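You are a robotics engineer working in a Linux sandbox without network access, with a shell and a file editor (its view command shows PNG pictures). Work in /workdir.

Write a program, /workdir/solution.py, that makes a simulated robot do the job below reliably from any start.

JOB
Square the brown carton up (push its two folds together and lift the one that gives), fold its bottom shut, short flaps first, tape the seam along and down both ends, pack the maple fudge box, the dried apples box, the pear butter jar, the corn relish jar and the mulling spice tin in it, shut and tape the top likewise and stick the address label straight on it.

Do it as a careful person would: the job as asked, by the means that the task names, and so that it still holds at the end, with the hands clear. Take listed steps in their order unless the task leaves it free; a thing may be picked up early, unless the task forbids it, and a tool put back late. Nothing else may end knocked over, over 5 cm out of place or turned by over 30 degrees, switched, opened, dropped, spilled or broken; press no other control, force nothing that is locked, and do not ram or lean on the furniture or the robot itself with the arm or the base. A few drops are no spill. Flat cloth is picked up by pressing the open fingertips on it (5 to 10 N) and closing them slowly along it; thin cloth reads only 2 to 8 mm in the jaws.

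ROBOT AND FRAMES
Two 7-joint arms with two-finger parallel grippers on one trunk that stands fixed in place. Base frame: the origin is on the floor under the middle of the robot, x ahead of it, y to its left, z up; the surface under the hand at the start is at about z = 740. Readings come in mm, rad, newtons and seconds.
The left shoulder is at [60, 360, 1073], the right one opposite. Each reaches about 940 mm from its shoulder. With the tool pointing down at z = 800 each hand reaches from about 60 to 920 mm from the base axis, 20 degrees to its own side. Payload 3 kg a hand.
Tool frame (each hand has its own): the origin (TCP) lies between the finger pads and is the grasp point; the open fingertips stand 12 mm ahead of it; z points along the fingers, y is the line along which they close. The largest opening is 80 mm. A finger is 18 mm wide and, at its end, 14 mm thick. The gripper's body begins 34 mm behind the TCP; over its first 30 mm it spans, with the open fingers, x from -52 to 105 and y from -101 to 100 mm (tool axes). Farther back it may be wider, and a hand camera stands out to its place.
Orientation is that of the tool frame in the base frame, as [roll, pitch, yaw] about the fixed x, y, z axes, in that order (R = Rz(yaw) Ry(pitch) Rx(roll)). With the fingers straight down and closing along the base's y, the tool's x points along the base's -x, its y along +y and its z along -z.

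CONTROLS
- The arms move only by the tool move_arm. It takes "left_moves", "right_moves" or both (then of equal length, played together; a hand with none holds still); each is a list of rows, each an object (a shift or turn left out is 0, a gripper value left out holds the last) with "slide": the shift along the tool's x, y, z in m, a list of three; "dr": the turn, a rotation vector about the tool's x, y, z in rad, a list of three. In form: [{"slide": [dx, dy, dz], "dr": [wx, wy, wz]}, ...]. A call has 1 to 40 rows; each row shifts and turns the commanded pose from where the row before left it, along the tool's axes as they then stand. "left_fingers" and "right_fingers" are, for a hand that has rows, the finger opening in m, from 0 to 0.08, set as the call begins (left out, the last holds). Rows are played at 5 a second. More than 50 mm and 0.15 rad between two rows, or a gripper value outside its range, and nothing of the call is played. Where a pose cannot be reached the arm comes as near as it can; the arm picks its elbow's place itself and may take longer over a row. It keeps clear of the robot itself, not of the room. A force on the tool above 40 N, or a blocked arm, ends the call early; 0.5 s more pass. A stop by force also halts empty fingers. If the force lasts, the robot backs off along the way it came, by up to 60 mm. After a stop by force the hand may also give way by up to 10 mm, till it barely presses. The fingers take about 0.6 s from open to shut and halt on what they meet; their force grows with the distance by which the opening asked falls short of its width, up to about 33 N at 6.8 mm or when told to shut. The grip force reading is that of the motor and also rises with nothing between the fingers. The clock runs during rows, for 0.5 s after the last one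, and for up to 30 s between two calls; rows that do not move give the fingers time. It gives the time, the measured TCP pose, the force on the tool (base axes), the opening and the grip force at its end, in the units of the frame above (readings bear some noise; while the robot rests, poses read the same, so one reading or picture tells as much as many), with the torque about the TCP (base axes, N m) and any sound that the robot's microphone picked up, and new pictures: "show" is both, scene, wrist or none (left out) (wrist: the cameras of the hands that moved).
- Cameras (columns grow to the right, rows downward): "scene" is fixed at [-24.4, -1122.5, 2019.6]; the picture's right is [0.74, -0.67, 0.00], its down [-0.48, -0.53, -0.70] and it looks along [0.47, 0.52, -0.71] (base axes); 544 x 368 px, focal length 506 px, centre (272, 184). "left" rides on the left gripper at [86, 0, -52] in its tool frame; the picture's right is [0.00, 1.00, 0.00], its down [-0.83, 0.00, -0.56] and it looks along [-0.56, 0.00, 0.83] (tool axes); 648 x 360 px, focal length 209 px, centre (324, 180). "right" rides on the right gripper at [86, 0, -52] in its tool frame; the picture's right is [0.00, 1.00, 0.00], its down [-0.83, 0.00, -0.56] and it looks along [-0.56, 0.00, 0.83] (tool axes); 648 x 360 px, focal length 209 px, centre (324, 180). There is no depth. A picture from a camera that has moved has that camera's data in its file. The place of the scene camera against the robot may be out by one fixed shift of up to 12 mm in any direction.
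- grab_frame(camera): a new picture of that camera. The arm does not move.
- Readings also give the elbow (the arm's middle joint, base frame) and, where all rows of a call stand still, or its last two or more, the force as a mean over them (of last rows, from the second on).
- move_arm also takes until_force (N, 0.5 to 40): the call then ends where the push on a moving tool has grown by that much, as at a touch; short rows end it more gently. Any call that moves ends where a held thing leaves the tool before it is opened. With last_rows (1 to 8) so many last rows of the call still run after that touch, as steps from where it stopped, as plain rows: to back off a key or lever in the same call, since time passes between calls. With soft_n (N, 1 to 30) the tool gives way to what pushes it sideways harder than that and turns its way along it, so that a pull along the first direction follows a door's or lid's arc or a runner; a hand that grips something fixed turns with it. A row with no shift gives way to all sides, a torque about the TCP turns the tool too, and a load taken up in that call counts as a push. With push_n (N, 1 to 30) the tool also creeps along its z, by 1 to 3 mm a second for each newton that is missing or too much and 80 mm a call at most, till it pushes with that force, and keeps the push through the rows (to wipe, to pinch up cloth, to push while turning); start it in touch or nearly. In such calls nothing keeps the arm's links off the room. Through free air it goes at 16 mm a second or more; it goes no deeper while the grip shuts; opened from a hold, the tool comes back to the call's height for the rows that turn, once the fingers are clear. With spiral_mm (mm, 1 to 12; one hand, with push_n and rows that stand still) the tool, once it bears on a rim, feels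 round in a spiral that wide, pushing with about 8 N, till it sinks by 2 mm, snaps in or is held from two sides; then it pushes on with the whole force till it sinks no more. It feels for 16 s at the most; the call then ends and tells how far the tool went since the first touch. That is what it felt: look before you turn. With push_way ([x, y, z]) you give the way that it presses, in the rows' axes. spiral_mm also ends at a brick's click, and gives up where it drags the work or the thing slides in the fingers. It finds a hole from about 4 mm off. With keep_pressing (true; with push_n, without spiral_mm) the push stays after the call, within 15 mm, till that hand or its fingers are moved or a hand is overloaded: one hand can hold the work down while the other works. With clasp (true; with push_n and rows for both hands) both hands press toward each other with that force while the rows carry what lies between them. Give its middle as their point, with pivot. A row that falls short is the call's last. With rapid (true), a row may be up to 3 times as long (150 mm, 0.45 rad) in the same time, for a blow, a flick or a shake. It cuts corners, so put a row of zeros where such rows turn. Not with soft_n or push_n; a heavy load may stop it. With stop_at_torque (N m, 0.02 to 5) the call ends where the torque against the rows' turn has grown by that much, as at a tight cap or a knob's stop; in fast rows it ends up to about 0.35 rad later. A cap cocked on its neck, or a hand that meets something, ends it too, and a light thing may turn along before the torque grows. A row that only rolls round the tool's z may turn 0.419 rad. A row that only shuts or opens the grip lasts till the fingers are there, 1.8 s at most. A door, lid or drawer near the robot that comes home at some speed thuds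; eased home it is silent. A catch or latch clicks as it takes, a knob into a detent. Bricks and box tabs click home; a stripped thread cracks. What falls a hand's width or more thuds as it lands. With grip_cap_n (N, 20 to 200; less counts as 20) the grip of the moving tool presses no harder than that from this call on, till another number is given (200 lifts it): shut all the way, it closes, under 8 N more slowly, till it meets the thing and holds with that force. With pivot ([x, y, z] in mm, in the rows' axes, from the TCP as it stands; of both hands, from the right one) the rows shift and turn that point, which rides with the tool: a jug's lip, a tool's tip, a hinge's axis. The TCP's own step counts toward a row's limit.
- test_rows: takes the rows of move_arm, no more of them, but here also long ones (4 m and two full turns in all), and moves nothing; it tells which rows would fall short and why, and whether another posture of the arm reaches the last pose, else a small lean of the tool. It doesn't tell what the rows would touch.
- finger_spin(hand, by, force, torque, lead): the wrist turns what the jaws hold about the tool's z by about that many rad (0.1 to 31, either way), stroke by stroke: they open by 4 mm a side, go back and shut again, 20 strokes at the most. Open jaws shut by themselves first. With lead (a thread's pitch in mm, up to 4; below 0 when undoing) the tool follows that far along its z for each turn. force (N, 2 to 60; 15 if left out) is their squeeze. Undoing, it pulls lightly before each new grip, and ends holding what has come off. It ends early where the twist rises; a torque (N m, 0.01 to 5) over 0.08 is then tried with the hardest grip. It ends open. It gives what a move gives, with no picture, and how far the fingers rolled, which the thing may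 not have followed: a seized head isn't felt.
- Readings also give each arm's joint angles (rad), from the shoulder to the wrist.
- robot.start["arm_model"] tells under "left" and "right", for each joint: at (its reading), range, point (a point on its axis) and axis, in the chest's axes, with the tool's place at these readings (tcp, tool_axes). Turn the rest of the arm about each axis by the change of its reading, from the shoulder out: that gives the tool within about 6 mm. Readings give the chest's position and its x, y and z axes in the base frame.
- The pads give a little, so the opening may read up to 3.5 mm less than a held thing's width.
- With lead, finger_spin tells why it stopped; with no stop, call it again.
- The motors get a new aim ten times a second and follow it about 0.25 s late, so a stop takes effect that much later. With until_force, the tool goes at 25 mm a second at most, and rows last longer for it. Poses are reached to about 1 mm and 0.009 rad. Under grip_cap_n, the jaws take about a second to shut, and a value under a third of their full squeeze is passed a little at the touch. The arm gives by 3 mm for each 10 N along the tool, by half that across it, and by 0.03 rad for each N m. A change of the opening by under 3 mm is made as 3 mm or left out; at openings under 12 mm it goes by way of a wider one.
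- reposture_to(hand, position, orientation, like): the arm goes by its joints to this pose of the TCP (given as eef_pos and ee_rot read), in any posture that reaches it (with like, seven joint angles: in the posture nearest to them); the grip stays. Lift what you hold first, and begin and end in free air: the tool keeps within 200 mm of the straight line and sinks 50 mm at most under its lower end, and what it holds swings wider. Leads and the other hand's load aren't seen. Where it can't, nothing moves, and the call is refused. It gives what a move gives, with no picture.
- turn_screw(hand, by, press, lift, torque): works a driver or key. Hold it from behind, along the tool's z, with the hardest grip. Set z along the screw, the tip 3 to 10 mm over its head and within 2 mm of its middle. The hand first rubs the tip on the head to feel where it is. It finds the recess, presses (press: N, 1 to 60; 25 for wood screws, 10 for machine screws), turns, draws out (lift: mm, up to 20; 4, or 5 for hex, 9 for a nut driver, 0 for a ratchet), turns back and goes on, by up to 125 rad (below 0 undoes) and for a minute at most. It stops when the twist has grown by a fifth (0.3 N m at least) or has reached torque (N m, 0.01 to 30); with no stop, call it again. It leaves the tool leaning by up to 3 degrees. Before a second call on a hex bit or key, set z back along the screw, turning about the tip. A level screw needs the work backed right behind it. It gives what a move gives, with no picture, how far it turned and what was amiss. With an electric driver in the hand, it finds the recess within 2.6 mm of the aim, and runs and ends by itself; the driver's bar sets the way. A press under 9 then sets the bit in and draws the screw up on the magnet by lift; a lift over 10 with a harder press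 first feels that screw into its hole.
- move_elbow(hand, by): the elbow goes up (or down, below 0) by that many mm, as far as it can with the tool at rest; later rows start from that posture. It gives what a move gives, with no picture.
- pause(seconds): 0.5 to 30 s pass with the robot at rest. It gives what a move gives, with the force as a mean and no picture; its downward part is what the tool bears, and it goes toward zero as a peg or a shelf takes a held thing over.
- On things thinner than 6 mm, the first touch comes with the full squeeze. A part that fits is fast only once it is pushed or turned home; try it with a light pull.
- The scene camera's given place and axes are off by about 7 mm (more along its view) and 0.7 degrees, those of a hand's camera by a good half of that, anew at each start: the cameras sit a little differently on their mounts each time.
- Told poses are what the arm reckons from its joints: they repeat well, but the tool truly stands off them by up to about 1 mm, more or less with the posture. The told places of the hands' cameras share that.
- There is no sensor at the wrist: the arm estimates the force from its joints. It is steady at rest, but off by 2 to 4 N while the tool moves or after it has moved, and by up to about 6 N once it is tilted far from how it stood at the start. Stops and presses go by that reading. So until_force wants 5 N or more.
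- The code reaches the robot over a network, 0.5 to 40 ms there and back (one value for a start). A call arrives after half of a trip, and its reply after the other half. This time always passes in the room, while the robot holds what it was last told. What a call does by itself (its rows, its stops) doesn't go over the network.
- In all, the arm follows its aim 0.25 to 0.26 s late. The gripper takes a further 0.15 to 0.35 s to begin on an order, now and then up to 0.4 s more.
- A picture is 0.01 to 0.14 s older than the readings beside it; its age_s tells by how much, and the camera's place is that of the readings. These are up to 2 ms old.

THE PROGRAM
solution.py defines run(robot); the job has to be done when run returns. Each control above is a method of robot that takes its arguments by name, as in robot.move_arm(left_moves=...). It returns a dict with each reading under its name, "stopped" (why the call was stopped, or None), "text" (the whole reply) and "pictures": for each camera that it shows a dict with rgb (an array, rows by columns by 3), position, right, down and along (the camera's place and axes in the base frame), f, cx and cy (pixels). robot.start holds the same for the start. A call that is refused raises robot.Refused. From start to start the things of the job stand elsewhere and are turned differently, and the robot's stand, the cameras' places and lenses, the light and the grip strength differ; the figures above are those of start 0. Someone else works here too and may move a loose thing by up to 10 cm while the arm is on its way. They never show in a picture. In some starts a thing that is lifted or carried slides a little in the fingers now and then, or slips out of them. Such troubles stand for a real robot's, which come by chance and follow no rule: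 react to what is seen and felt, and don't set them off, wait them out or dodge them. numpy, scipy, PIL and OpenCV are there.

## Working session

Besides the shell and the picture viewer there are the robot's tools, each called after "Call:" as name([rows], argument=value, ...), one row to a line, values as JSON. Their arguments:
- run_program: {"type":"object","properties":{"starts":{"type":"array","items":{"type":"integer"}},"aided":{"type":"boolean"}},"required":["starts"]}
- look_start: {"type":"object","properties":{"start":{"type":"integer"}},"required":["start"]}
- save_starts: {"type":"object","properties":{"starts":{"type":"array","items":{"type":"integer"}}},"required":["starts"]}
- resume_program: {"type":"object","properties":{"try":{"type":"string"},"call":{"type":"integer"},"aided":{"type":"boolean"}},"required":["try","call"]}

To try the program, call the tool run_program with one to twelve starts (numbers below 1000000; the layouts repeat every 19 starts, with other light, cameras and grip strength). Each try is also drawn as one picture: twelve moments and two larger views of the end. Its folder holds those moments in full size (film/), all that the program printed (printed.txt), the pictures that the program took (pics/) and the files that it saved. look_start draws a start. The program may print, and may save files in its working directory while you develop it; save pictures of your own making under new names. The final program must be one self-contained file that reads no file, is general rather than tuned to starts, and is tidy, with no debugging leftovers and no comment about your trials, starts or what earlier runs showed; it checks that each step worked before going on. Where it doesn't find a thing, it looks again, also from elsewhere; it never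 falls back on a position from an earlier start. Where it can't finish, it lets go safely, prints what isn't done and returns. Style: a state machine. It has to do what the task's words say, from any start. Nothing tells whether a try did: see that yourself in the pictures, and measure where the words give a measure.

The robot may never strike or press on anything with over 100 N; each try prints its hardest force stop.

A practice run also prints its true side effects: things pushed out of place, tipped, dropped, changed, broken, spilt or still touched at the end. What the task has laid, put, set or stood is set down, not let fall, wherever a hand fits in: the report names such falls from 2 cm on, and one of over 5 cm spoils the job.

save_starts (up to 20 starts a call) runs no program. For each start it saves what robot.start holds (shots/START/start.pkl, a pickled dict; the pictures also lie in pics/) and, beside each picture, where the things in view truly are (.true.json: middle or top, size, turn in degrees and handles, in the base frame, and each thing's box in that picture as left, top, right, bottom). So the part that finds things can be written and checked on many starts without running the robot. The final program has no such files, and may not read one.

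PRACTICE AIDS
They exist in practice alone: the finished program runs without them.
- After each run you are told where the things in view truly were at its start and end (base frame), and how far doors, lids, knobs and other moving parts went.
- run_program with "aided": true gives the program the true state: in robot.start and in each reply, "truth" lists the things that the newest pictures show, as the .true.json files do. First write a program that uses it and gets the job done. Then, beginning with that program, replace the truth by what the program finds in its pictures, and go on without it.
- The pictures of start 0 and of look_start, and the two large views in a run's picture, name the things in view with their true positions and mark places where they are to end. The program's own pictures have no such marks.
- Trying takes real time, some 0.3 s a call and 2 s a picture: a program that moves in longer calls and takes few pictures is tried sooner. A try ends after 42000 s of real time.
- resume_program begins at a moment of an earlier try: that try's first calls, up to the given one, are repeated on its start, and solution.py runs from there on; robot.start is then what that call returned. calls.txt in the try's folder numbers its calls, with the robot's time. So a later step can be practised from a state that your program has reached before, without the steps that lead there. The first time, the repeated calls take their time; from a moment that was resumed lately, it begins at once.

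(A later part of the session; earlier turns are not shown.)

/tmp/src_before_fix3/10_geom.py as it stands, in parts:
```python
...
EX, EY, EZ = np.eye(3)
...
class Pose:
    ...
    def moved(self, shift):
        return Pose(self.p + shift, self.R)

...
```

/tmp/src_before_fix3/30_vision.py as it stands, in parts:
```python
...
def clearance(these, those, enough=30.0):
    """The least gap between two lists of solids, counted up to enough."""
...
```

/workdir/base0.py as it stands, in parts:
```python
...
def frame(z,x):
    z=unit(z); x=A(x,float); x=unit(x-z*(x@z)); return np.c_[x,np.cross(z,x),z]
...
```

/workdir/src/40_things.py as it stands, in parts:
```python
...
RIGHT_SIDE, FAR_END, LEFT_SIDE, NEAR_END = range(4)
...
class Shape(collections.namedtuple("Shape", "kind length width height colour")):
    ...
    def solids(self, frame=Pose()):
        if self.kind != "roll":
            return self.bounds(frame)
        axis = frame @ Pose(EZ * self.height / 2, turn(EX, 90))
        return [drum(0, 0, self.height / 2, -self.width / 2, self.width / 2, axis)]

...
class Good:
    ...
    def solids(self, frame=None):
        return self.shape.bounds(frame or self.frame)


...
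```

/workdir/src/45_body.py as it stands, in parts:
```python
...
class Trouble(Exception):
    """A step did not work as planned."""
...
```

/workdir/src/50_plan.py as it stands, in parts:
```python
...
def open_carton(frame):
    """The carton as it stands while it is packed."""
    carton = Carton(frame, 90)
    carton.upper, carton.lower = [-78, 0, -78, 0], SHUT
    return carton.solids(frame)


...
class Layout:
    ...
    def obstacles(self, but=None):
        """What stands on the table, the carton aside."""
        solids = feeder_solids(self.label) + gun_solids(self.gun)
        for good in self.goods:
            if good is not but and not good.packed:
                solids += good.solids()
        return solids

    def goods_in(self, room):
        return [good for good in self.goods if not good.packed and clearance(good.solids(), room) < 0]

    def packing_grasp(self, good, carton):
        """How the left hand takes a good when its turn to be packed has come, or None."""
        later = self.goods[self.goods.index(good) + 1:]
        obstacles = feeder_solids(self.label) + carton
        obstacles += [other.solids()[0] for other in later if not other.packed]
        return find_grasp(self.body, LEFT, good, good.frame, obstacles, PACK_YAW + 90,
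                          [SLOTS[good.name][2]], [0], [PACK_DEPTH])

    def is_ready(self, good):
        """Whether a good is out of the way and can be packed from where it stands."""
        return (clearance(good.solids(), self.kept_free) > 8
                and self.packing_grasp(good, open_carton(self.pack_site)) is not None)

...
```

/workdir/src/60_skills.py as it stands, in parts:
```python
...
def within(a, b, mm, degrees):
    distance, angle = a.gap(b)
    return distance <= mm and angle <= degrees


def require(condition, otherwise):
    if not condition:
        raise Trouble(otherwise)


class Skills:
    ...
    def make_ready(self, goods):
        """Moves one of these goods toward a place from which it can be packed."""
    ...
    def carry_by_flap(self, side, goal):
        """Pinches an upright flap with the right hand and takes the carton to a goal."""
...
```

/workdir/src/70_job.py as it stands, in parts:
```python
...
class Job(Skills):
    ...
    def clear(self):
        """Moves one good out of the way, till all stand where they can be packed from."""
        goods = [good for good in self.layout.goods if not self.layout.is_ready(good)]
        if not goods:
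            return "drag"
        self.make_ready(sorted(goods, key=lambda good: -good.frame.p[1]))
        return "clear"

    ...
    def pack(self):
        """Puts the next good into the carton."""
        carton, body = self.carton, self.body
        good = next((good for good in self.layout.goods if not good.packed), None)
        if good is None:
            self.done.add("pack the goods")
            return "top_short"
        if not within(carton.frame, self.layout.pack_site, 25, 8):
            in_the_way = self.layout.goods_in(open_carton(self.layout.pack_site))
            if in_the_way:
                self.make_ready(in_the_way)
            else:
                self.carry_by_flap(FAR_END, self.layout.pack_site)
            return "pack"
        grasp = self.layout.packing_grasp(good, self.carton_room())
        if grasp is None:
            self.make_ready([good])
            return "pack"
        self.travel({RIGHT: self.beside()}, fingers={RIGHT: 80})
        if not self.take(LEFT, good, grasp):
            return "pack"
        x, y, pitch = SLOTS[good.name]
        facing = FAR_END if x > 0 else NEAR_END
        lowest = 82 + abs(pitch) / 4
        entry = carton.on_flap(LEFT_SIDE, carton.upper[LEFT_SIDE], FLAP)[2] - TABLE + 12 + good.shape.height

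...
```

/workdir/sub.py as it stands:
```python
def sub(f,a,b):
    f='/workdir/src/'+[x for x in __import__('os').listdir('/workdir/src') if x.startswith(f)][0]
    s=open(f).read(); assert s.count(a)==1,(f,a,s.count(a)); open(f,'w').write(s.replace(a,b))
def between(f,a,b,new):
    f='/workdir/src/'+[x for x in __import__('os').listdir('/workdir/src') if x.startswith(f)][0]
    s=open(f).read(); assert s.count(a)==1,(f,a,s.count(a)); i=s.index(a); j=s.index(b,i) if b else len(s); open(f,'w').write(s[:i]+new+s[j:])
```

```bash
cd /workdir && cat src/60_skills.py | head -c 29500
```

```text
# ---------------------------------------------------------------- skills

# Where the two hands look at the table from: x, y, z, yaw and tilt.
STATIONS = [((620, 150, 1010, 0, 0), (620, -380, 1010, 0, 0)),
            ((700, 130, 960, -80, -20), (700, -480, 960, -80, -20)),
            ((620, -20, 960, 60, 5), (700, -450, 960, 80, 5)),
            ((600, 270, 940, -25, 0), (670, -600, 950, 0, 0)),
            ((640, 140, 930, -10, 10), (700, -230, 950, 25, 10))]
# Where the gun is turned between lying and hanging, and how it is taken to be towed.
GUN_READY = level(600, -560, TABLE + 35, -10)
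GUN_TOWS = [Pose((x, 0, 29.5), down(yaw, pitch))
            for x, yaw, pitch in ((20, 0, 0), (-30, 0, 25), (0, 180, 0), (0, 180, 25))]
# The least force with which the left hand holds the carton while it is taped (N).
HOLDING_PUSH = 11.0
# How hard the roller presses (N), and how far it gives (mm a newton) in the line of the gun and across it.
ROLLER_PUSH, END_GIVE, SIDE_GIVE = 8.5, 0.32, 0.8
USUAL_DEPTH = ROLLER_PUSH * END_GIVE
# How far the tape goes down the far end, and the roller's x when it touches an end.
LEG, ROLLER_OUT = 52.0, HALF_LONG + BOARD + ROLLER_RADIUS
# How far the roller sags for each mm by which the twisting gun pries the jaws open.
TWIST_SAG = 9.5


def other_hand(hand):
    return RIGHT if hand == LEFT else LEFT


def within(a, b, mm, degrees):
    distance, angle = a.gap(b)
    return distance <= mm and angle <= degrees


def require(condition, otherwise):
    if not condition:
        raise Trouble(otherwise)


class Skills:
    """What the robot knows of the table, and the moves that the steps of the job share."""

    def __init__(self, robot):
        self.body = Body(robot)
        self.eyes = Eyes(self.body)
        self.layout = self.carton = None
        self.opened = 2.0
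        self.held = {}
        self.gun_grip, self.gun_stowed = None, True
        self.hanging_joints = REST_JOINTS
        self.idle = np.zeros(3)

    @property
    def free_height(self):
        """A height of the TCP at which a hand passes over everything."""
        return TABLE + (self.carton.top + FLAP + 45 if self.carton else 140 + 1.3 * self.opened)

    def travel(self, poses, **options):
        self.body.travel(poses, self.free_height, **options)

    def stand_by(self, *hands):
        away = {hand: REST[hand] for hand in hands if not within(self.body.aim[hand], REST[hand], 15, 10)}
        if away:
            self.travel(away, fingers=dict.fromkeys(away, 80))
        for hand in away:
            self.body.rest(hand)

    def visit(self, station):
        """Takes both hands to a station and gives their shots."""
        poses = {hand: Pose((x, y, max(z, self.free_height)), down(yaw, tilt))
                 for hand, (x, y, z, yaw, tilt) in zip(HANDS, station)}
        self.travel(poses, fingers=dict.fromkeys(HANDS, 80))
        return [self.eyes.shoot(hand) for hand in HANDS]

    # ---- after a mishap

    def let_go(self, hands=(RIGHT, LEFT)):
        """Puts back what these hands still hold and takes them clear of everything."""
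        body = self.body
        body.wait(1.5)
        body.settle(*hands)
        for hand, (good, _) in list(self.held.items()):
            if not self.holds(hand):
                del self.held[hand]
                self.note_fall(good, body.pose(hand).raised(TABLE).p)
        if self.gun_grip and body.width(RIGHT) < 15:
            self.layout.gun, self.gun_grip = level(*self.held_gun.at(100, 0, 0)[:2], TABLE, 0), None
        for hand in hands:
            if hand in self.held:
                self.put_back(hand)
            elif hand == RIGHT and self.gun_grip:
                self.return_gun()
            elif body.squeezes(hand):
                body.grip(hand, min(80, body.width(hand) + 24))
            with contextlib.suppress(Trouble):
                body.go(hand, body.aim[hand].ahead(-30), step=20)
            with contextlib.suppress(Trouble):
                body.go(hand, body.aim[hand].raised(max(body.aim[hand].p[2], self.free_height + 60)), step=20)
            body.rest(hand)

    def note_fall(self, good, point):
        """A good that has slipped out lies in the carton, or any way up near a point."""
        good.frame, good.fallen = level(*point, good.frame.yaw), True
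        if self.carton and self.carton.lower == SHUT:
            x, y, _ = self.carton.frame.inv() @ point
            good.packed = abs(x) < HALF_LONG and abs(y) < HALF_WIDE - 10

    def look_round(self, stations):
        """Finds the carton and the goods anew."""
        views = [self.eyes.develop(shot) for station in stations for shot in self.visit(station)]
        if self.carton:
            found = [fit(self.carton.solids(), self.carton.frame @ level(0, 0, 0, yaw), views, 160, 20, 10.0)
                     for yaw in (0, -40, 40)]
            self.carton.frame, _ = max(found, key=lambda result: result[1])
            self.watch(dict.fromkeys(range(4), (-110, 93 if self.carton.taped else 70)))
        else:
            self.see_lying(views, np.arange(2, 100, 12), 110, (0, -28, 28))
        for view in views:
            view.cover(self.carton_room())
        for good in self.layout.goods:
            if not good.packed and (good.fallen or not self.see_good(good, views, 20)):
                good.fallen = True
                require(any(self.see_good(good, views, reach) for reach in (60, 500)),
                        "the %s is not in sight" % good.name)

    # ---- the goods

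    def carton_room(self):
        return self.carton.solids(self.carton.frame) if self.carton else flat_solids(self.layout.flat)

    def see_good(self, good, views, reach):
        """Finds a good near where it last stood, by its edges if glare hides its colour; tells whether it did."""
        area, taken = self.layout.around(good.frame, reach), self.layout.obstacles(but=good)
        shapes = [good.upright] + (good.upright.toppled() if good.fallen else [])
        _, frame, shape = max(((*find_good(views, shape, area, taken), shape) for shape in shapes),
                              key=lambda result: result[0])
        if frame is None:
            shape = good.shape
            frame, score = fit(shape.solids(), good.frame, views, 9, 0 if shape.kind == "drum" else 6, keep=2)
            frame = frame if score > 0.5 else None
        if frame:
            turned = 0 if shape.kind == "drum" else wrap(frame.yaw - good.frame.yaw, 180)
            good.shape, good.frame = shape, level(*frame.p, good.frame.yaw + turned)
        return frame is not None

    def come_over(self, hand, good, pose, opening):
        """Hovers over a good; gives the pose corrected for where it is, or None if it was moved."""
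        planned, shape = good.frame, good.shape
        self.travel({hand: pose.raised(pose.p[2] + 50)}, fingers={hand: opening})
        require(self.see_good(good, self.eyes.look(hand), 110), "the %s is not where it was" % good.name)
        stayed = good.shape == shape and within(good.frame, planned, 7, 7)
        return good.frame @ planned.inv() @ pose if stayed else None

    def take(self, hand, good, grasp):
        """Closes a hand on a good; tells whether it did."""
        pose = self.come_over(hand, good, grasp_pose(good, good.frame, grasp), good.shape.width + SPARE_OPENING)
        if pose is None:
            return False
        require(self.body.go(hand, pose.moved(EZ * 50), pose, step=10, until_force=12),
                "the fingers met something over the %s" % good.name)
        width = self.body.grip(hand, 0, grip_cap_n=20)
        if not -12 < width - good.shape.width < 4:
            self.body.grip(hand, good.shape.width + SPARE_OPENING)
            raise Trouble("the %s is not in the jaws" % good.name)
        self.held[hand] = good, pose
        return True

    def holds(self, hand):
        good, _ = self.held[hand]
        return self.body.width(hand) > good.shape.width - 12

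    def load(self, hand):
        """The solids of the good that a hand carries."""
        good, taken_at = self.held[hand]
        return good.solids(self.body.pose(hand) @ taken_at.inv() @ good.frame)

    def release(self, hand, spare):
        good, _ = self.held[hand]
        require(self.holds(hand), "the %s has slipped out" % good.name)
        self.body.grip(hand, good.shape.width + spare, grip_cap_n=200)
        del self.held[hand]

    def set_down(self, hand, pose):
        """Lowers the held good from above a pose till it stands, lets go and rises."""
        self.body.go(hand, pose.moved(EZ * 20), step=15)
        self.body.go(hand, pose.moved(-EZ * 2), step=3, until_force=7)
        self.release(hand, SPARE_OPENING)
        self.body.shift(hand, EZ * 65, step=15)

    def put_back(self, hand):
        _, taken_at = self.held[hand]
        self.travel({hand: taken_at.moved(EZ * 30)}, step=25)
        self.set_down(hand, taken_at)

    def carry_low(self, hand, goals, lifts):
        """Lifts the held good and takes it over the first goal that it gets to at one of these lifts."""
        (good, _), start = self.held[hand], self.body.aim[hand]
        ways = (self.layout.low_way(hand, good, start, goal, lift, self.carton_room())
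                for lift in lifts for goal in goals)
        way = next(filter(None, ways), [])
        self.body.shift(hand, EZ * 25, step=8)
        if way:
            self.body.go(hand, *way, step=25)
        return bool(way)

    def park(self, good, hand, grasp, spot):
        if self.take(hand, good, grasp):
            goal = grasp_pose(good, spot, grasp._replace(yaw=spot.yaw, roll=0))
            if not self.carry_low(hand, [goal], (25, 62, 90)):
                self.travel({hand: goal.moved(EZ * 60)}, step=25)
            self.set_down(hand, goal)
            good.frame = spot
            require(self.see_good(good, self.eyes.look(hand), 50), "the %s is not where it was put" % good.name)

    def draw_out(self, good, hand, pose, shift):
        pose = self.come_over(hand, good, pose, 0)
        if pose:
            self.body.go(hand, pose.moved(EZ * 35), pose.moved(EZ * 4), step=10, until_force=12)
            self.body.go(hand, pose.moved(-EZ * 3), pose.moved(shift - EZ * 3), step=4)
            self.body.shift(hand, EZ * 45, step=15)
            good.frame = good.frame.moved(shift / 2)
            require(self.see_good(good, self.eyes.look(hand), 80), "the %s is not where it was drawn" % good.name)

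    def make_ready(self, goods):
        """Moves one of these goods toward a place from which it can be packed."""
        for plan, move in ((self.layout.parking_move, self.park), (self.layout.sliding_move, self.draw_out)):
            for good in goods:
                how = plan(good, self.carton_room())
                if how:
                    self.stand_by(other_hand(how[0]))
                    return move(good, *how)
        raise Trouble("there is no way to move the %s" % goods[0].name)

    # ---- the carton

    def see_lying(self, views, angles, reach=30, yaws=(0,)):
        """Finds the lying carton and how far it stands open; tells whether it has stayed where it was."""
        before = self.layout.flat
        for yaw in yaws:
            frame, opened, score = find_lying_carton(views, before @ level(0, 0, 0, yaw), angles, reach)
            if score > 0.32:
                break
        require(score > 0.25, "the lying carton is not where it was")
        self.layout.flat, self.opened = frame, opened
        return within(frame, before, 8, 4)

    def see_carton(self, views, flaps=None, skews=(0,)):
        """Measures the standing carton; tells whether it has stayed where it was."""
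        before, trial = self.carton.frame, copy.deepcopy(self.carton)
        require(trial.measure(views, 110, flaps or {}, skews) > 0.25, "the carton does not stand where it did")
        vars(self.carton).update(vars(trial))
        return within(self.carton.frame, before, 8, 4)

    def watch_pose(self, hand):
        """A pose from which a hand looks down at the carton over one of its corners."""
        carton, side = self.carton, 1 if hand == RIGHT else -1
        height = max(carton.top + 130, self.free_height - TABLE)
        return Pose(carton.frame.at(-130 * side, 120 * side, height), down(carton.frame.yaw - 131 + 90 * side))

    def beside(self):
        """A pose from which the right hand looks at the carton and leaves the room over it free."""
        carton = self.carton
        return Pose(carton.frame.at(-30, 270, self.free_height - TABLE), down(carton.inward(RIGHT_SIDE), 15))

    def watch(self, flaps=None, skews=(0,)):
        """Measures the carton from two opposite corners, and gives the views."""
        self.travel({hand: self.watch_pose(hand) for hand in HANDS}, fingers=dict.fromkeys(HANDS, 80))
        views = self.eyes.look(*HANDS)
        self.see_carton(views, flaps, skews)
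        return views

    def approach(self, hovers, fingers):
        """Brings hands to poses that go by the carton's place; tells whether it has stayed there."""
        self.travel(hovers, fingers=fingers)
        return self.see_carton(self.eyes.look(*HANDS))

    def on_flap(self, side, angle, radius, tilt, along=0.0, edge=None):
        """The pose with the fingertips on the outer face of an upper flap, were it at this angle."""
        if edge is None:
            edge = np.interp(angle + tilt - 90, (-8, 8), (-9, 9))
        return tips_at(self.carton.on_flap(side, angle, radius, along), down(self.carton.inward(side), tilt), edge)

    def on_top(self, side, x, y, height, tilt=0.0):
        """The pose with the fingertips over the shut top, the hand leaning toward a side."""
        return tips_at(self.carton.over(x, y, height), down(self.carton.inward(side), tilt), edge=9 if tilt else 0)

    def pinch_flap(self, hand, *poses):
        require(self.body.go(hand, *poses, step=10, until_force=10), "the fingers met the flap's edge")
        require(2 < self.body.grip(hand, 0) < 6, "the flap is not in the jaws")

    def carry_by_flap(self, side, goal):
        """Pinches an upright flap with the right hand and takes the carton to a goal."""
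        carton, body = self.carton, self.body

        def pinch(radius):
            angle = carton.upper[side]
            return Pose(carton.on_flap(side, angle, radius, face=0), down(carton.inward(side) + 90))

        self.stand_by(LEFT)
        if self.approach({RIGHT: pinch(110)}, {RIGHT: 40}):
            self.pinch_flap(RIGHT, pinch(110), pinch(60))
            start = body.aim[RIGHT]
            end = goal @ carton.frame.inv() @ start
            body.go(RIGHT, start.moved(EZ * 3), end.moved(EZ * 3), end, step=10, swing=4)
            carton.frame = goal
            body.grip(RIGHT, 40)
            body.shift(RIGHT, EZ * 60, step=20)
            self.watch()

    def draw_along(self, hand, goal):
        """Draws the carton to a goal with a hand that presses on its top."""
        self.body.go(hand, goal @ self.carton.frame.inv() @ self.body.aim[hand], step=8, swing=3)
        self.carton.frame = goal

    def press_flaps(self):
        """Has the left hand bear on the shut flaps hard enough to hold the carton."""
        for _ in range(7):
            if self.body.force(LEFT)[2] > HOLDING_PUSH:
                return
            self.body.shift(LEFT, EZ * -2.5, step=3)
        raise Trouble("the left hand is not on the flaps")

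    def see_label(self, views):
        """Finds the label on its feeder; tells whether it has stayed where it was."""
        before = self.layout.label
        frame = find_label(views, self.layout.around(before @ Pose(EX * LABEL_LONG / 2), 110))
        require(frame, "the label is not on its feeder")
        self.layout.label = frame
        return within(frame, before, 8, 4)

    # ---- the tape gun

    @property
    def held_gun(self):
        return self.body.pose(RIGHT) @ self.gun_grip.inv()

    def hand_reaches(self, pose, spare=18.0):
        """Whether the right hand reaches a pose at the gun, and the one over it, with so many mm to spare."""
        return all(self.body.reaches(RIGHT, place, spare) for place in (pose, pose.raised(835)))

    def see_gun(self, views):
        """Finds the gun near where it last lay; tells whether it has stayed there."""
        before = self.layout.gun
        frame, score = fit(gun_solids(), before, views, 110, 15)
        if score < 0.5:
            frame = find_gun(views, self.layout.around(before, 300))
        require(frame, "the tape gun is not where it was")
        self.layout.gun, stayed = frame, within(frame, before, 8, 4)
        if self.gun_stowed and not stayed:
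            self.layout.gun_home = frame
        return stayed

    def look_at_gun(self):
        """Looks at the gun from above, with the hand no farther out than it easily reaches."""
        shoulder = self.body.chain[RIGHT].points[1]
        way = (self.layout.gun.at(60, 0, 0) - shoulder) * (1, 1, 0)
        pose = Pose(shoulder + unit(way) * min(np.linalg.norm(way), 720), down(yaw_of(way), 10)).raised(930)
        self.body.travel({RIGHT: pose}, 835, fingers={RIGHT: 50})
        self.see_gun(self.eyes.look(RIGHT))

    def close_on_gun(self, grip, run_up=0.0):
        """Closes the right hand on the gun's handle; gives False if the gun was moved meanwhile."""
        body = self.body
        body.travel({RIGHT: (self.layout.gun @ grip).raised(835)}, 835, fingers={RIGHT: 50})
        if not self.see_gun(self.eyes.look(RIGHT)):
            return False
        pose, self.gun_stowed = self.layout.gun @ grip, False
        first, last = (pose.moved(self.layout.gun.R[:, 0] * run_up * share) for share in (-1, 0.7))
        require(body.go(RIGHT, first.raised(835), first.moved(EZ * 8), step=10, until_force=12),
                "the fingers met the tape gun")
        body.settle(RIGHT)
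        body.go(RIGHT, first.moved(EZ * 2), last.moved(EZ * 2), last.moved(-EZ), step=3, opening=32)
        require(abs(body.grip(RIGHT, 0, grip_cap_n=200) - 22) < 3, "the tape gun is not in the jaws")
        return True

    def lift_gun(self):
        """Tells whether the right hand has lifted the gun."""
        if not self.close_on_gun(GUN_GRIP, run_up=8):
            return False
        self.gun_grip = GUN_GRIP
        self.body.shift(RIGHT, EZ * 22, step=5)
        return True

    def open_from_gun(self):
        self.body.grip(RIGHT, 50)
        self.body.go(RIGHT, self.body.aim[RIGHT].raised(835), step=20)

    def tow_gun(self, goal):
        """Takes the gun's handle with the fingertips and slides it over the table toward a goal."""
        start = self.layout.gun
        for share, spare, grip in itertools.product((1, 0.5, 0.25), (18, 0), GUN_TOWS):
            end = start.toward(goal, share)
            if self.hand_reaches(start @ grip, spare) and self.hand_reaches(end @ grip, spare):
                if self.close_on_gun(grip):
                    self.body.go(RIGHT, end @ grip, step=8, swing=3)
                    self.layout.gun = end
                    self.open_from_gun()
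                return
        raise Trouble("the tape gun lies out of reach")

    def gun_places(self):
        """The places at which the hand easily takes the gun up or lays it down, from the nearest to its own."""
        way = unit((self.body.chain[RIGHT].points[1] - self.layout.gun_home.p) * (1, 1, 0))
        places = (self.layout.gun_home.moved(way * mm) for mm in range(0, 400, 6))
        yield from (place for place in places if self.hand_reaches(place @ GUN_GRIP, 25))
        yield GUN_READY.raised(TABLE)

    def see_gun_hanging(self, views):
        """Finds how the gun has settled in the jaws: how far it droops and how far it has slid."""
        def settled(droop, slide):
            return GUN_GRIP.swung(GUN_GRIP.at(0, 0, -6), EY, -droop).moved(-EX * slide)

        def score(how, spread):
            return edge_score(gun_solids()[2:], self.body.pose(RIGHT) @ settled(*how).inv(), views, 4.0, (), spread)[0]

        best = vec(0, 0)
        for spread, steps in ((2, (range(-6, 18), range(-3, 25, 3))), (0, (np.arange(-1, 1.1, 0.25), range(-2, 3)))):
            best = max((best + step for step in itertools.product(*steps)), key=lambda how: score(how, spread))
        self.gun_grip = settled(*best)

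    def swing_gun(self, goal):
        """Turns the gun between lying and hanging, low over the table."""
        poses = [self.body.aim[RIGHT].toward(goal, share) for share in np.linspace(0.1, 1, 10)]
        lows = [min(part.corners[:, 2].min() for part in gun_solids(pose @ self.gun_grip.inv())) for pose in poses]
        self.body.go(RIGHT, *(pose.moved(EZ * max(0, TABLE + 35 - low)) for pose, low in zip(poses, lows)),
                     step=24, swing=4)

    def gun_beside(self, gap):
        """The pose that has the gun hanging beside the carton, a gap away from its right wall."""
        return self.roller_pose(-50, -22, 0).moved(self.carton.frame.R[:, 1] * (HALF_WIDE + BOARD + ROLLER[2] + gap))

    def return_gun(self):
        """Takes the gun off the carton and back the way it came, and lays it down."""
        body = self.body
        if self.held_gun.R[2, 2] < 0.9:
            x, y, _ = self.carton.frame.inv() @ self.held_gun @ ROLLER
            if y < 100:
                away = 35 if x > HALF_LONG + 8 else -15 if x < -HALF_LONG else 0
                with contextlib.suppress(Trouble):
                    body.shift(RIGHT, self.carton.frame.R[:, 0] * away + EZ * 12, step=6)
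                body.go(RIGHT, self.roller_pose(x + away, 30, 0), self.gun_beside(65).moved(EZ * 52),
                        self.gun_beside(65), step=20, swing=4)
            if np.abs(body.joints(RIGHT) - self.hanging_joints).max() > 0.2:
                body.rest(RIGHT, body.aim[RIGHT], self.hanging_joints)
            try:
                self.swing_gun(GUN_READY @ self.gun_grip)
            except Trouble:
                require(body.width(RIGHT) > 15, "the tape gun has slipped out")
                body.rest(RIGHT, (GUN_READY @ self.gun_grip).moved(EZ * 100))
        for place in self.gun_places():
            pose = place @ self.gun_grip
            way = body.aim[RIGHT].raised(pose.p[2] + 35), pose.moved(EZ * 20)
            if body.can_go(RIGHT, *way, pose):
                break
        body.go(RIGHT, *way, step=15, swing=4)
        body.settle(RIGHT)
        body.go(RIGHT, pose.moved(EZ * 10), pose, step=3, until_force=12)
        require(body.width(RIGHT) > 15, "the tape gun has slipped out")
        self.layout.gun, self.gun_grip = place, None
        self.open_from_gun()

    def roller_pose(self, x, height, lean):
        """The pose that has the gun's roller at a point along the seam, the gun leaning forward."""
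        seam = self.carton.frame.R[:, 0]
        s, c = sin_cos(lean)
        R = axes(np.cross(EZ, seam), -EZ * c - seam * s)
        return Pose(self.carton.over(x, 0, height) - R @ ROLLER, R) @ self.gun_grip

    def roll(self, *points, step=4.0, swing=3.0):
        """Moves the roller through points (x, height, lean); the gun turns about it."""
        roller = Pose(self.gun_grip.inv() @ ROLLER)
        keys = [self.body.aim[RIGHT] @ roller] + [self.roller_pose(*point) @ roller for point in points]
        poses = [a.toward(b, share) @ roller.inv() for a, b in zip(keys, keys[1:])
                 for share in np.linspace(0, 1, 2 + int(a.gap(b)[1] / 7))[1:]]
        self.body.go(RIGHT, *poses, step=step, swing=swing)

    def roller_push(self, way):
        """How hard the roller presses one way, given as (along the seam, up)."""
        return (self.carton.frame.R.T @ (self.idle - self.body.force(RIGHT)))[[0, 2]] @ way

    def bear_on(self, point, lean, way, give, push):
        """Advances the roller from free air to a surface, and gives how far along the way that is."""
        point, way = vec(*point), vec(*way)
        self.body.settle(RIGHT)
        self.idle = self.body.force(RIGHT)
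        for _ in range(12):
            self.roll((*point, lean), step=3)
            if self.roller_push(way) > push:
                return (point @ way - give * self.roller_push(way)) * way.sum()
            point += way * 3
        raise Trouble("the roller does not meet the carton")

    def climb(self, lean, width, aside):
        """Presses the tape on up the far end, step by step; tells whether it came off the roll to the last.

        The seam is taken to lie so many mm aside of where it was thought to be.
        """
        body, height = self.body, -LEG
        self.carton.frame = self.carton.frame @ Pose(EY * aside)
        self.roll((-ROLLER_OUT - 2, height, lean), step=8)
        while True:
            self.roll((6 - ROLLER_OUT, height, lean))
            before = body.width(RIGHT)
            for depth in (9.5, 13):
                if self.roller_push((1, 0)) < 4.2 and body.width(RIGHT) < before + 0.35:
                    self.roll((depth - ROLLER_OUT, height - 1.5, lean), step=2)
            left = TWIST_SAG * np.clip(body.width(RIGHT) - width, 0, 2) - height
            if left > 36:
                body.sounds.clear()
            if left < 5:
                return body.sounds["rip"] > 0 and not body.sounds["snap"]
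            height += min(8, left - 2)

    def roll_pressing(self, keys, depth):
        """Rolls through keys (x, height, lean, facing), as much deeper as the push needs; gives that depth.

        At x and height the roller would just touch, and facing is the angle under the seam in which it presses.
        """
        width = self.body.width(RIGHT)
        for x, height, lean, facing in keys:
            s, c = sin_cos(facing)
            self.roll((x + c * depth, height - s * depth, lean), step=5)
            require(self.roller_push((s, c)) < 6.5 or self.body.width(RIGHT) < width + 1, "the roller is caught")
            depth += 0.8 * END_GIVE * (ROLLER_PUSH - self.roller_push((c, -s)))
        return depth
```

```bash
cd /workdir && cat > /tmp/e.py <<'EOF'
from sub import *
sub('50','''    def goods_in(self, room):
        return [good for good in self.goods if not good.packed and clearance(good.solids(), room) < 0]

''','')
sub('50','''    def is_ready(self, good):''','''    def hindered(self):
        """The goods that stand in the room of the carton at its packing site, or cannot be taken beside it."""
        carton = open_carton(self.pack_site)
        return [good for good in self.goods if not good.packed
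                and (clearance(good.solids(), carton) < 0 or not self.packing_grasp(good, carton))]

    def is_ready(self, good):''')
sub('60','''        """Moves one of these goods toward a place from which it can be packed."""''',
'''        """Moves one of these goods toward a place from which it can be packed; tells whether there was a way."""''')
sub('60','''                    return move(good, *how)
        raise Trouble("there is no way to move the %s" % goods[0].name)
''','''                    move(good, *how)
                    return True
        return False

    def make_way(self, goods):
        """Moves a good that the open carton hinders, or first the carton if it leaves the hand no room."""
        if not self.make_ready(goods):
            aside = self.layout.pack_site.moved(-EY * 130)
            require(not within(self.carton.frame, aside, 25, 8), "there is no way to move the %s" % goods[0].name)
            require(clearance(open_carton(aside), self.layout.obstacles()) > 0, "there is no room for the carton")
            self.carry_by_flap(FAR_END, aside)
''')
sub('70','''        self.make_ready(sorted(goods, key=lambda good: -good.frame.p[1]))
''','''        goods.sort(key=lambda good: -good.frame.p[1])
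        require(self.make_ready(goods), "there is no way to move the %s" % goods[0].name)
''')
sub('70','''            in_the_way = self.layout.goods_in(open_carton(self.layout.pack_site))
            if in_the_way:
                self.make_ready(in_the_way)
''','''            hindered = self.layout.hindered()
            if hindered:
                self.make_way(hindered)
''')
sub('70','''            self.make_ready([good])
''','''            self.make_way([good])
''')
EOF
PYTHONPATH=. python3 /tmp/e.py && grep -n "goods_in\|make_ready\|make_way" src/*.py; ls runs/107_start96/ | grep pack; ./mk.sh top_short 'runs/107_start96/ck_294_pack.bin'; cat mk.sh; grep -n "==" runs/107_start96/log.txt | tail -25
```

```text
src/60_skills.py:224:    def make_ready(self, goods):
src/60_skills.py:235:    def make_way(self, goods):
src/60_skills.py:237:        if not self.make_ready(goods):
src/70_job.py:111:        require(self.make_ready(goods), "there is no way to move the %s" % goods[0].name)
src/70_job.py:526:                self.make_way(hindered)
src/70_job.py:532:            self.make_way([good])
ck_291_pack.bin
ck_294_pack.bin
ck_313_pack.bin
ck_332_pack.bin
ck_351_pack.bin
ck_370_pack.bin
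ck_389_pack.bin
resume 107_start96 call 294
#!/bin/bash
# mk.sh [stop states, comma separated | -] [checkpoint file | -] [extra file]
cd /workdir; cat src/[0-9]*.py src/dbg.py > solution.py
[ -n "$1" ] && [ "$1" != "-" ] && echo "STOP_AT = '$1'.split(',')" >> solution.py
if [ -n "$2" ] && [ "$2" != "-" ]; then f=$(ls $2 | head -1); n=$(basename $f | cut -d_ -f2); echo "CHECKPOINT = ($n, '$(base64 -w0 $f)')" >> solution.py; echo "resume $(basename $(dirname $f)) call $n"; fi
[ -n "$3" ] && cat $3 >> solution.py
python3 -c "import ast;ast.parse(open('solution.py').read())"
170:== long_flaps #148 t=358 [ 21  12  16 103  -4  63 -27] [   0   13    1  102    0   63 -110]
183:== check_flaps #160 t=390 [ 45  29   0 104 -27  20  44] [  -7   21   -6  133  100   86 -154]
189:== fetch_gun #165 t=401 [ 45  29   0 104 -27  20  44] [ -2  -8 -10 130  -1  58 -12]
201:== fetch_gun #175 t=418 [ 45  29   0 104 -27  20  44] [-39  41  13 102  19  16 -54]
211:== hang_gun #183 t=433 [ 45  29   0 104 -27  20  44] [-22  66  -3  57   5  53 -30]
217:== start_tape #187 t=450 [ 45  29   0 104 -27  20  44] [-21   2   8 123  95  76  53]
286:== run_tape #223 t=494 [ 45  29   0 104 -27  20  44] [-14  19  14 106  97  63  63]
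331:== stow_gun #247 t=551 [-15  72  68  81  -9  54 -86] [ 10 -14  15 157 139  59 -13]
344:== check_tape #258 t=578 [-15  72  68  81  -9  54 -86] [-14  34 -11  93   9  42  -4]
353:== flip #265 t=596 [ 19  16  18  99  -5  64 -28] [   0   15    2   99    0   64 -110]
370:== fold_out #282 t=639 [ 16   6  13 124  -2  49 -26] [   3   25   10   96   -5   58 -107]
379:== pack #291 t=664 [ 13   6  17 124  -2  49 -25] [   2   25   10   96   -5   58 -106]
384:== pack #294 t=675 [   2   24   13  125   16   31 -107] [ -6   0   6 135  21  42 -88]
386:== recover #294 t=675 [   2   24   13  125   16   31 -107] [ -6   0   6 135  21  42 -88]
405:== pack #313 t=731 [ 16   6  13 124  -1  49 -26] [  -6   26   21   96  -10   59 -103]
407:== recover #313 t=731 [ 16   6  13 124  -1  49 -26] [  -6   26   21   96  -10   59 -103]
426:== pack #332 t=791 [ 16   6  13 124  -2  49 -26] [  -7   27   22   95  -11   59 -102]
428:== recover #332 t=791 [ 16   6  13 124  -2  49 -26] [  -7   27   22   95  -11   59 -102]
447:== pack #351 t=850 [ 16   6  13 124  -2  49 -26] [  -6   27   22   95  -11   59 -102]
449:== recover #351 t=850 [ 16   6  13 124  -2  49 -26] [  -6   27   22   95  -11   59 -102]
468:== pack #370 t=910 [ 16   6  13 124  -1  49 -26] [  -7   27   22   95  -11   59 -102]
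470:== recover #370 t=910 [ 16   6  13 124  -1  49 -26] [  -7   27   22   95  -11   59 -102]
489:== pack #389 t=972 [ 16   6  13 125  -1  48 -26] [  -7   27   22   96  -12   59 -102]
491:== give_up #389 t=972 [ 16   6  13 125  -1  48 -26] [  -7   27   22   96  -12   59 -102]
500:== report #396 t=989 [  2 -13   1 135   0  58   3] [ -8  -8  -5 129   0  58 -13]
```

Call:
resume_program(try="107_start96", call=294, aided=true)

```text
start 96: the program ran to its end; ended at 966 s after 129 calls; force stops 0; side effects: maple fudge box was let fall 2 cm into its place; dried apples box was let fall 3 cm into its place; pear butter jar was let fall 2 cm into its place; corn relish jar was let fall 3 cm into its place; picture: runs/108_start96/film.png
truly, at the start (base frame, mm): brown carton middle [731.0, -300.0, 742.0], turned -75.0 degrees; maple fudge box middle [741.0, 8.0, 758.0], turned 94.0 degrees; brown carton inside top [683.0, -312.0, 818.0], turned -75.0 degrees; dried apples box middle [610.0, -6.0, 762.0], turned 148.0 degrees; pear butter jar middle [603.0, -142.0, 763.0], turned 79.0 degrees; corn relish jar middle [789.0, -105.0, 763.0], turned 3.0 degrees; mulling spice tin middle [711.0, -102.0, 760.0], turned -16.0 degrees; address label middle [850.0, 20.0, 815.0], turned -72.0 degrees; brown carton back bottom flap middle [678.0, -469.0, 751.0], turned to 0.0 degrees (shut 90.0, open 0.0); brown carton front bottom flap middle [640.0, -324.0, 742.0], turned to 0.0 degrees (shut 90.0, open 0.0); brown carton left bottom flap middle [636.0, -293.0, 748.0], turned to 0.0 degrees (shut 90.0, open 0.0); brown carton right bottom flap middle [690.0, -497.0, 744.0], turned to -0.0 degrees (shut 90.0, open 0.0); brown carton back wall middle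 [769.0, -445.0, 751.0], turned to 178.0 degrees (shut 90.0, open 0.0); brown carton left wall middle [723.0, -271.0, 748.0], turned to 2.0 degrees (shut 90.0, open 0.0); label feeder middle [875.0, 28.0, 777.0], turned -72.0 degrees
truly, at the end (base frame, mm): brown carton middle [604.0, -135.0, 798.0], turned 160.0 degrees; maple fudge box middle [673.0, -104.0, 765.0], turned 161.0 degrees; brown carton inside top [630.0, -63.0, 748.0], turned 160.0 degrees; dried apples box middle [562.0, -67.0, 769.0], turned -17.0 degrees; pear butter jar middle [694.0, -51.0, 771.0], turned 98.0 degrees; corn relish jar middle [574.0, -19.0, 771.0], turned 159.0 degrees; mulling spice tin middle [644.0, -13.0, 769.0], turned -19.0 degrees; address label middle [850.0, 20.0, 815.0], turned -72.0 degrees; brown carton left top flap middle [728.0, -97.0, 888.0], turned to -0.0 degrees (shut 90.0, open 0.0); brown carton right top flap middle [527.0, -25.0, 888.0], turned to -0.0 degrees (shut 90.0, open 0.0); brown carton back top flap middle [663.0, 47.0, 862.0], turned to -77.0 degrees (shut 90.0, open 0.0); brown carton front top flap middle [591.0, -170.0, 861.0], turned to -79.1 degrees (shut 90.0, open 0.0); brown carton back wall middle [650.0, 12.0, 797.0], turned to 92.5 degrees (shut 90.0, open 0.0); brown carton left wall middle [728.0, -98.0, 798.0], turned to 87.5 degrees (shut 90.0, open 0.0); brown carton right wall middle [527.0, -26.0, 798.0], turned to 87.5 degrees (shut 90.0, open 0.0); brown carton back bottom flap middle [637.0, -24.0, 742.0], turned to 89.9 degrees (shut 90.0, open 0.0)
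truly, parts that move: brown carton back bottom flap turns from 90 (shut) to 0 (open) degrees: 0 at the start, -0.3 to 90.3 on the way, 89.9 at the end; brown carton front bottom flap turns from 90 (shut) to 0 (open) degrees: 0 at the start, -3.6 to 89.9 on the way, 89.8 at the end; brown carton left bottom flap turns from 90 (shut) to 0 (open) degrees: 0 at the start, 0 to 110.8 on the way, 89.7 at the end; brown carton right bottom flap turns from 90 (shut) to 0 (open) degrees: -0 at the start, -0 to 115.6 on the way, 89.7 at the end; brown carton back wall turns from 90 (shut) to 0 (open) degrees: 178 at the start, 45 to 178 on the way, 92.5 at the end; brown carton left wall turns from 90 (shut) to 0 (open) degrees: 2 at the start, 2 to 135 on the way, 87.5 at the end; brown carton left top flap turns from 90 (shut) to 0 (open) degrees: 0 at the start, -0.2 to 0.3 on the way, -0 at the end; brown carton front top flap turns from 90 (shut) to 0 (open) degrees: 0 at the start, -153.9 to 0.3 on the way, -79.1 at the end
ended #423 t=966
```

```bash
cd /workdir && grep -n "==" runs/108_start96/log.txt | cut -c1-40; cat runs/108_start96/printed.txt | head -20
```

```text
1:== pack #294 t=0 [   2   24   13  125 
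14:== pack #307 t=709 [ 22  19  19 106  
20:== pack #311 t=723 [  7  30  15 120 -
33:== pack #322 t=743 [ -1  24  18 126 -
46:== pack #335 t=774 [ 15   6  14 124  
64:== pack #352 t=814 [ 48  38 -13  81  
82:== pack #369 t=850 [  24   33   18   
100:== pack #386 t=887 [ 51  38 -21  83 
118:== pack #403 t=924 [  31   29    4  
139:== pack #423 t=966 [ 53  42 -27  73 
ended #423 t=966
```

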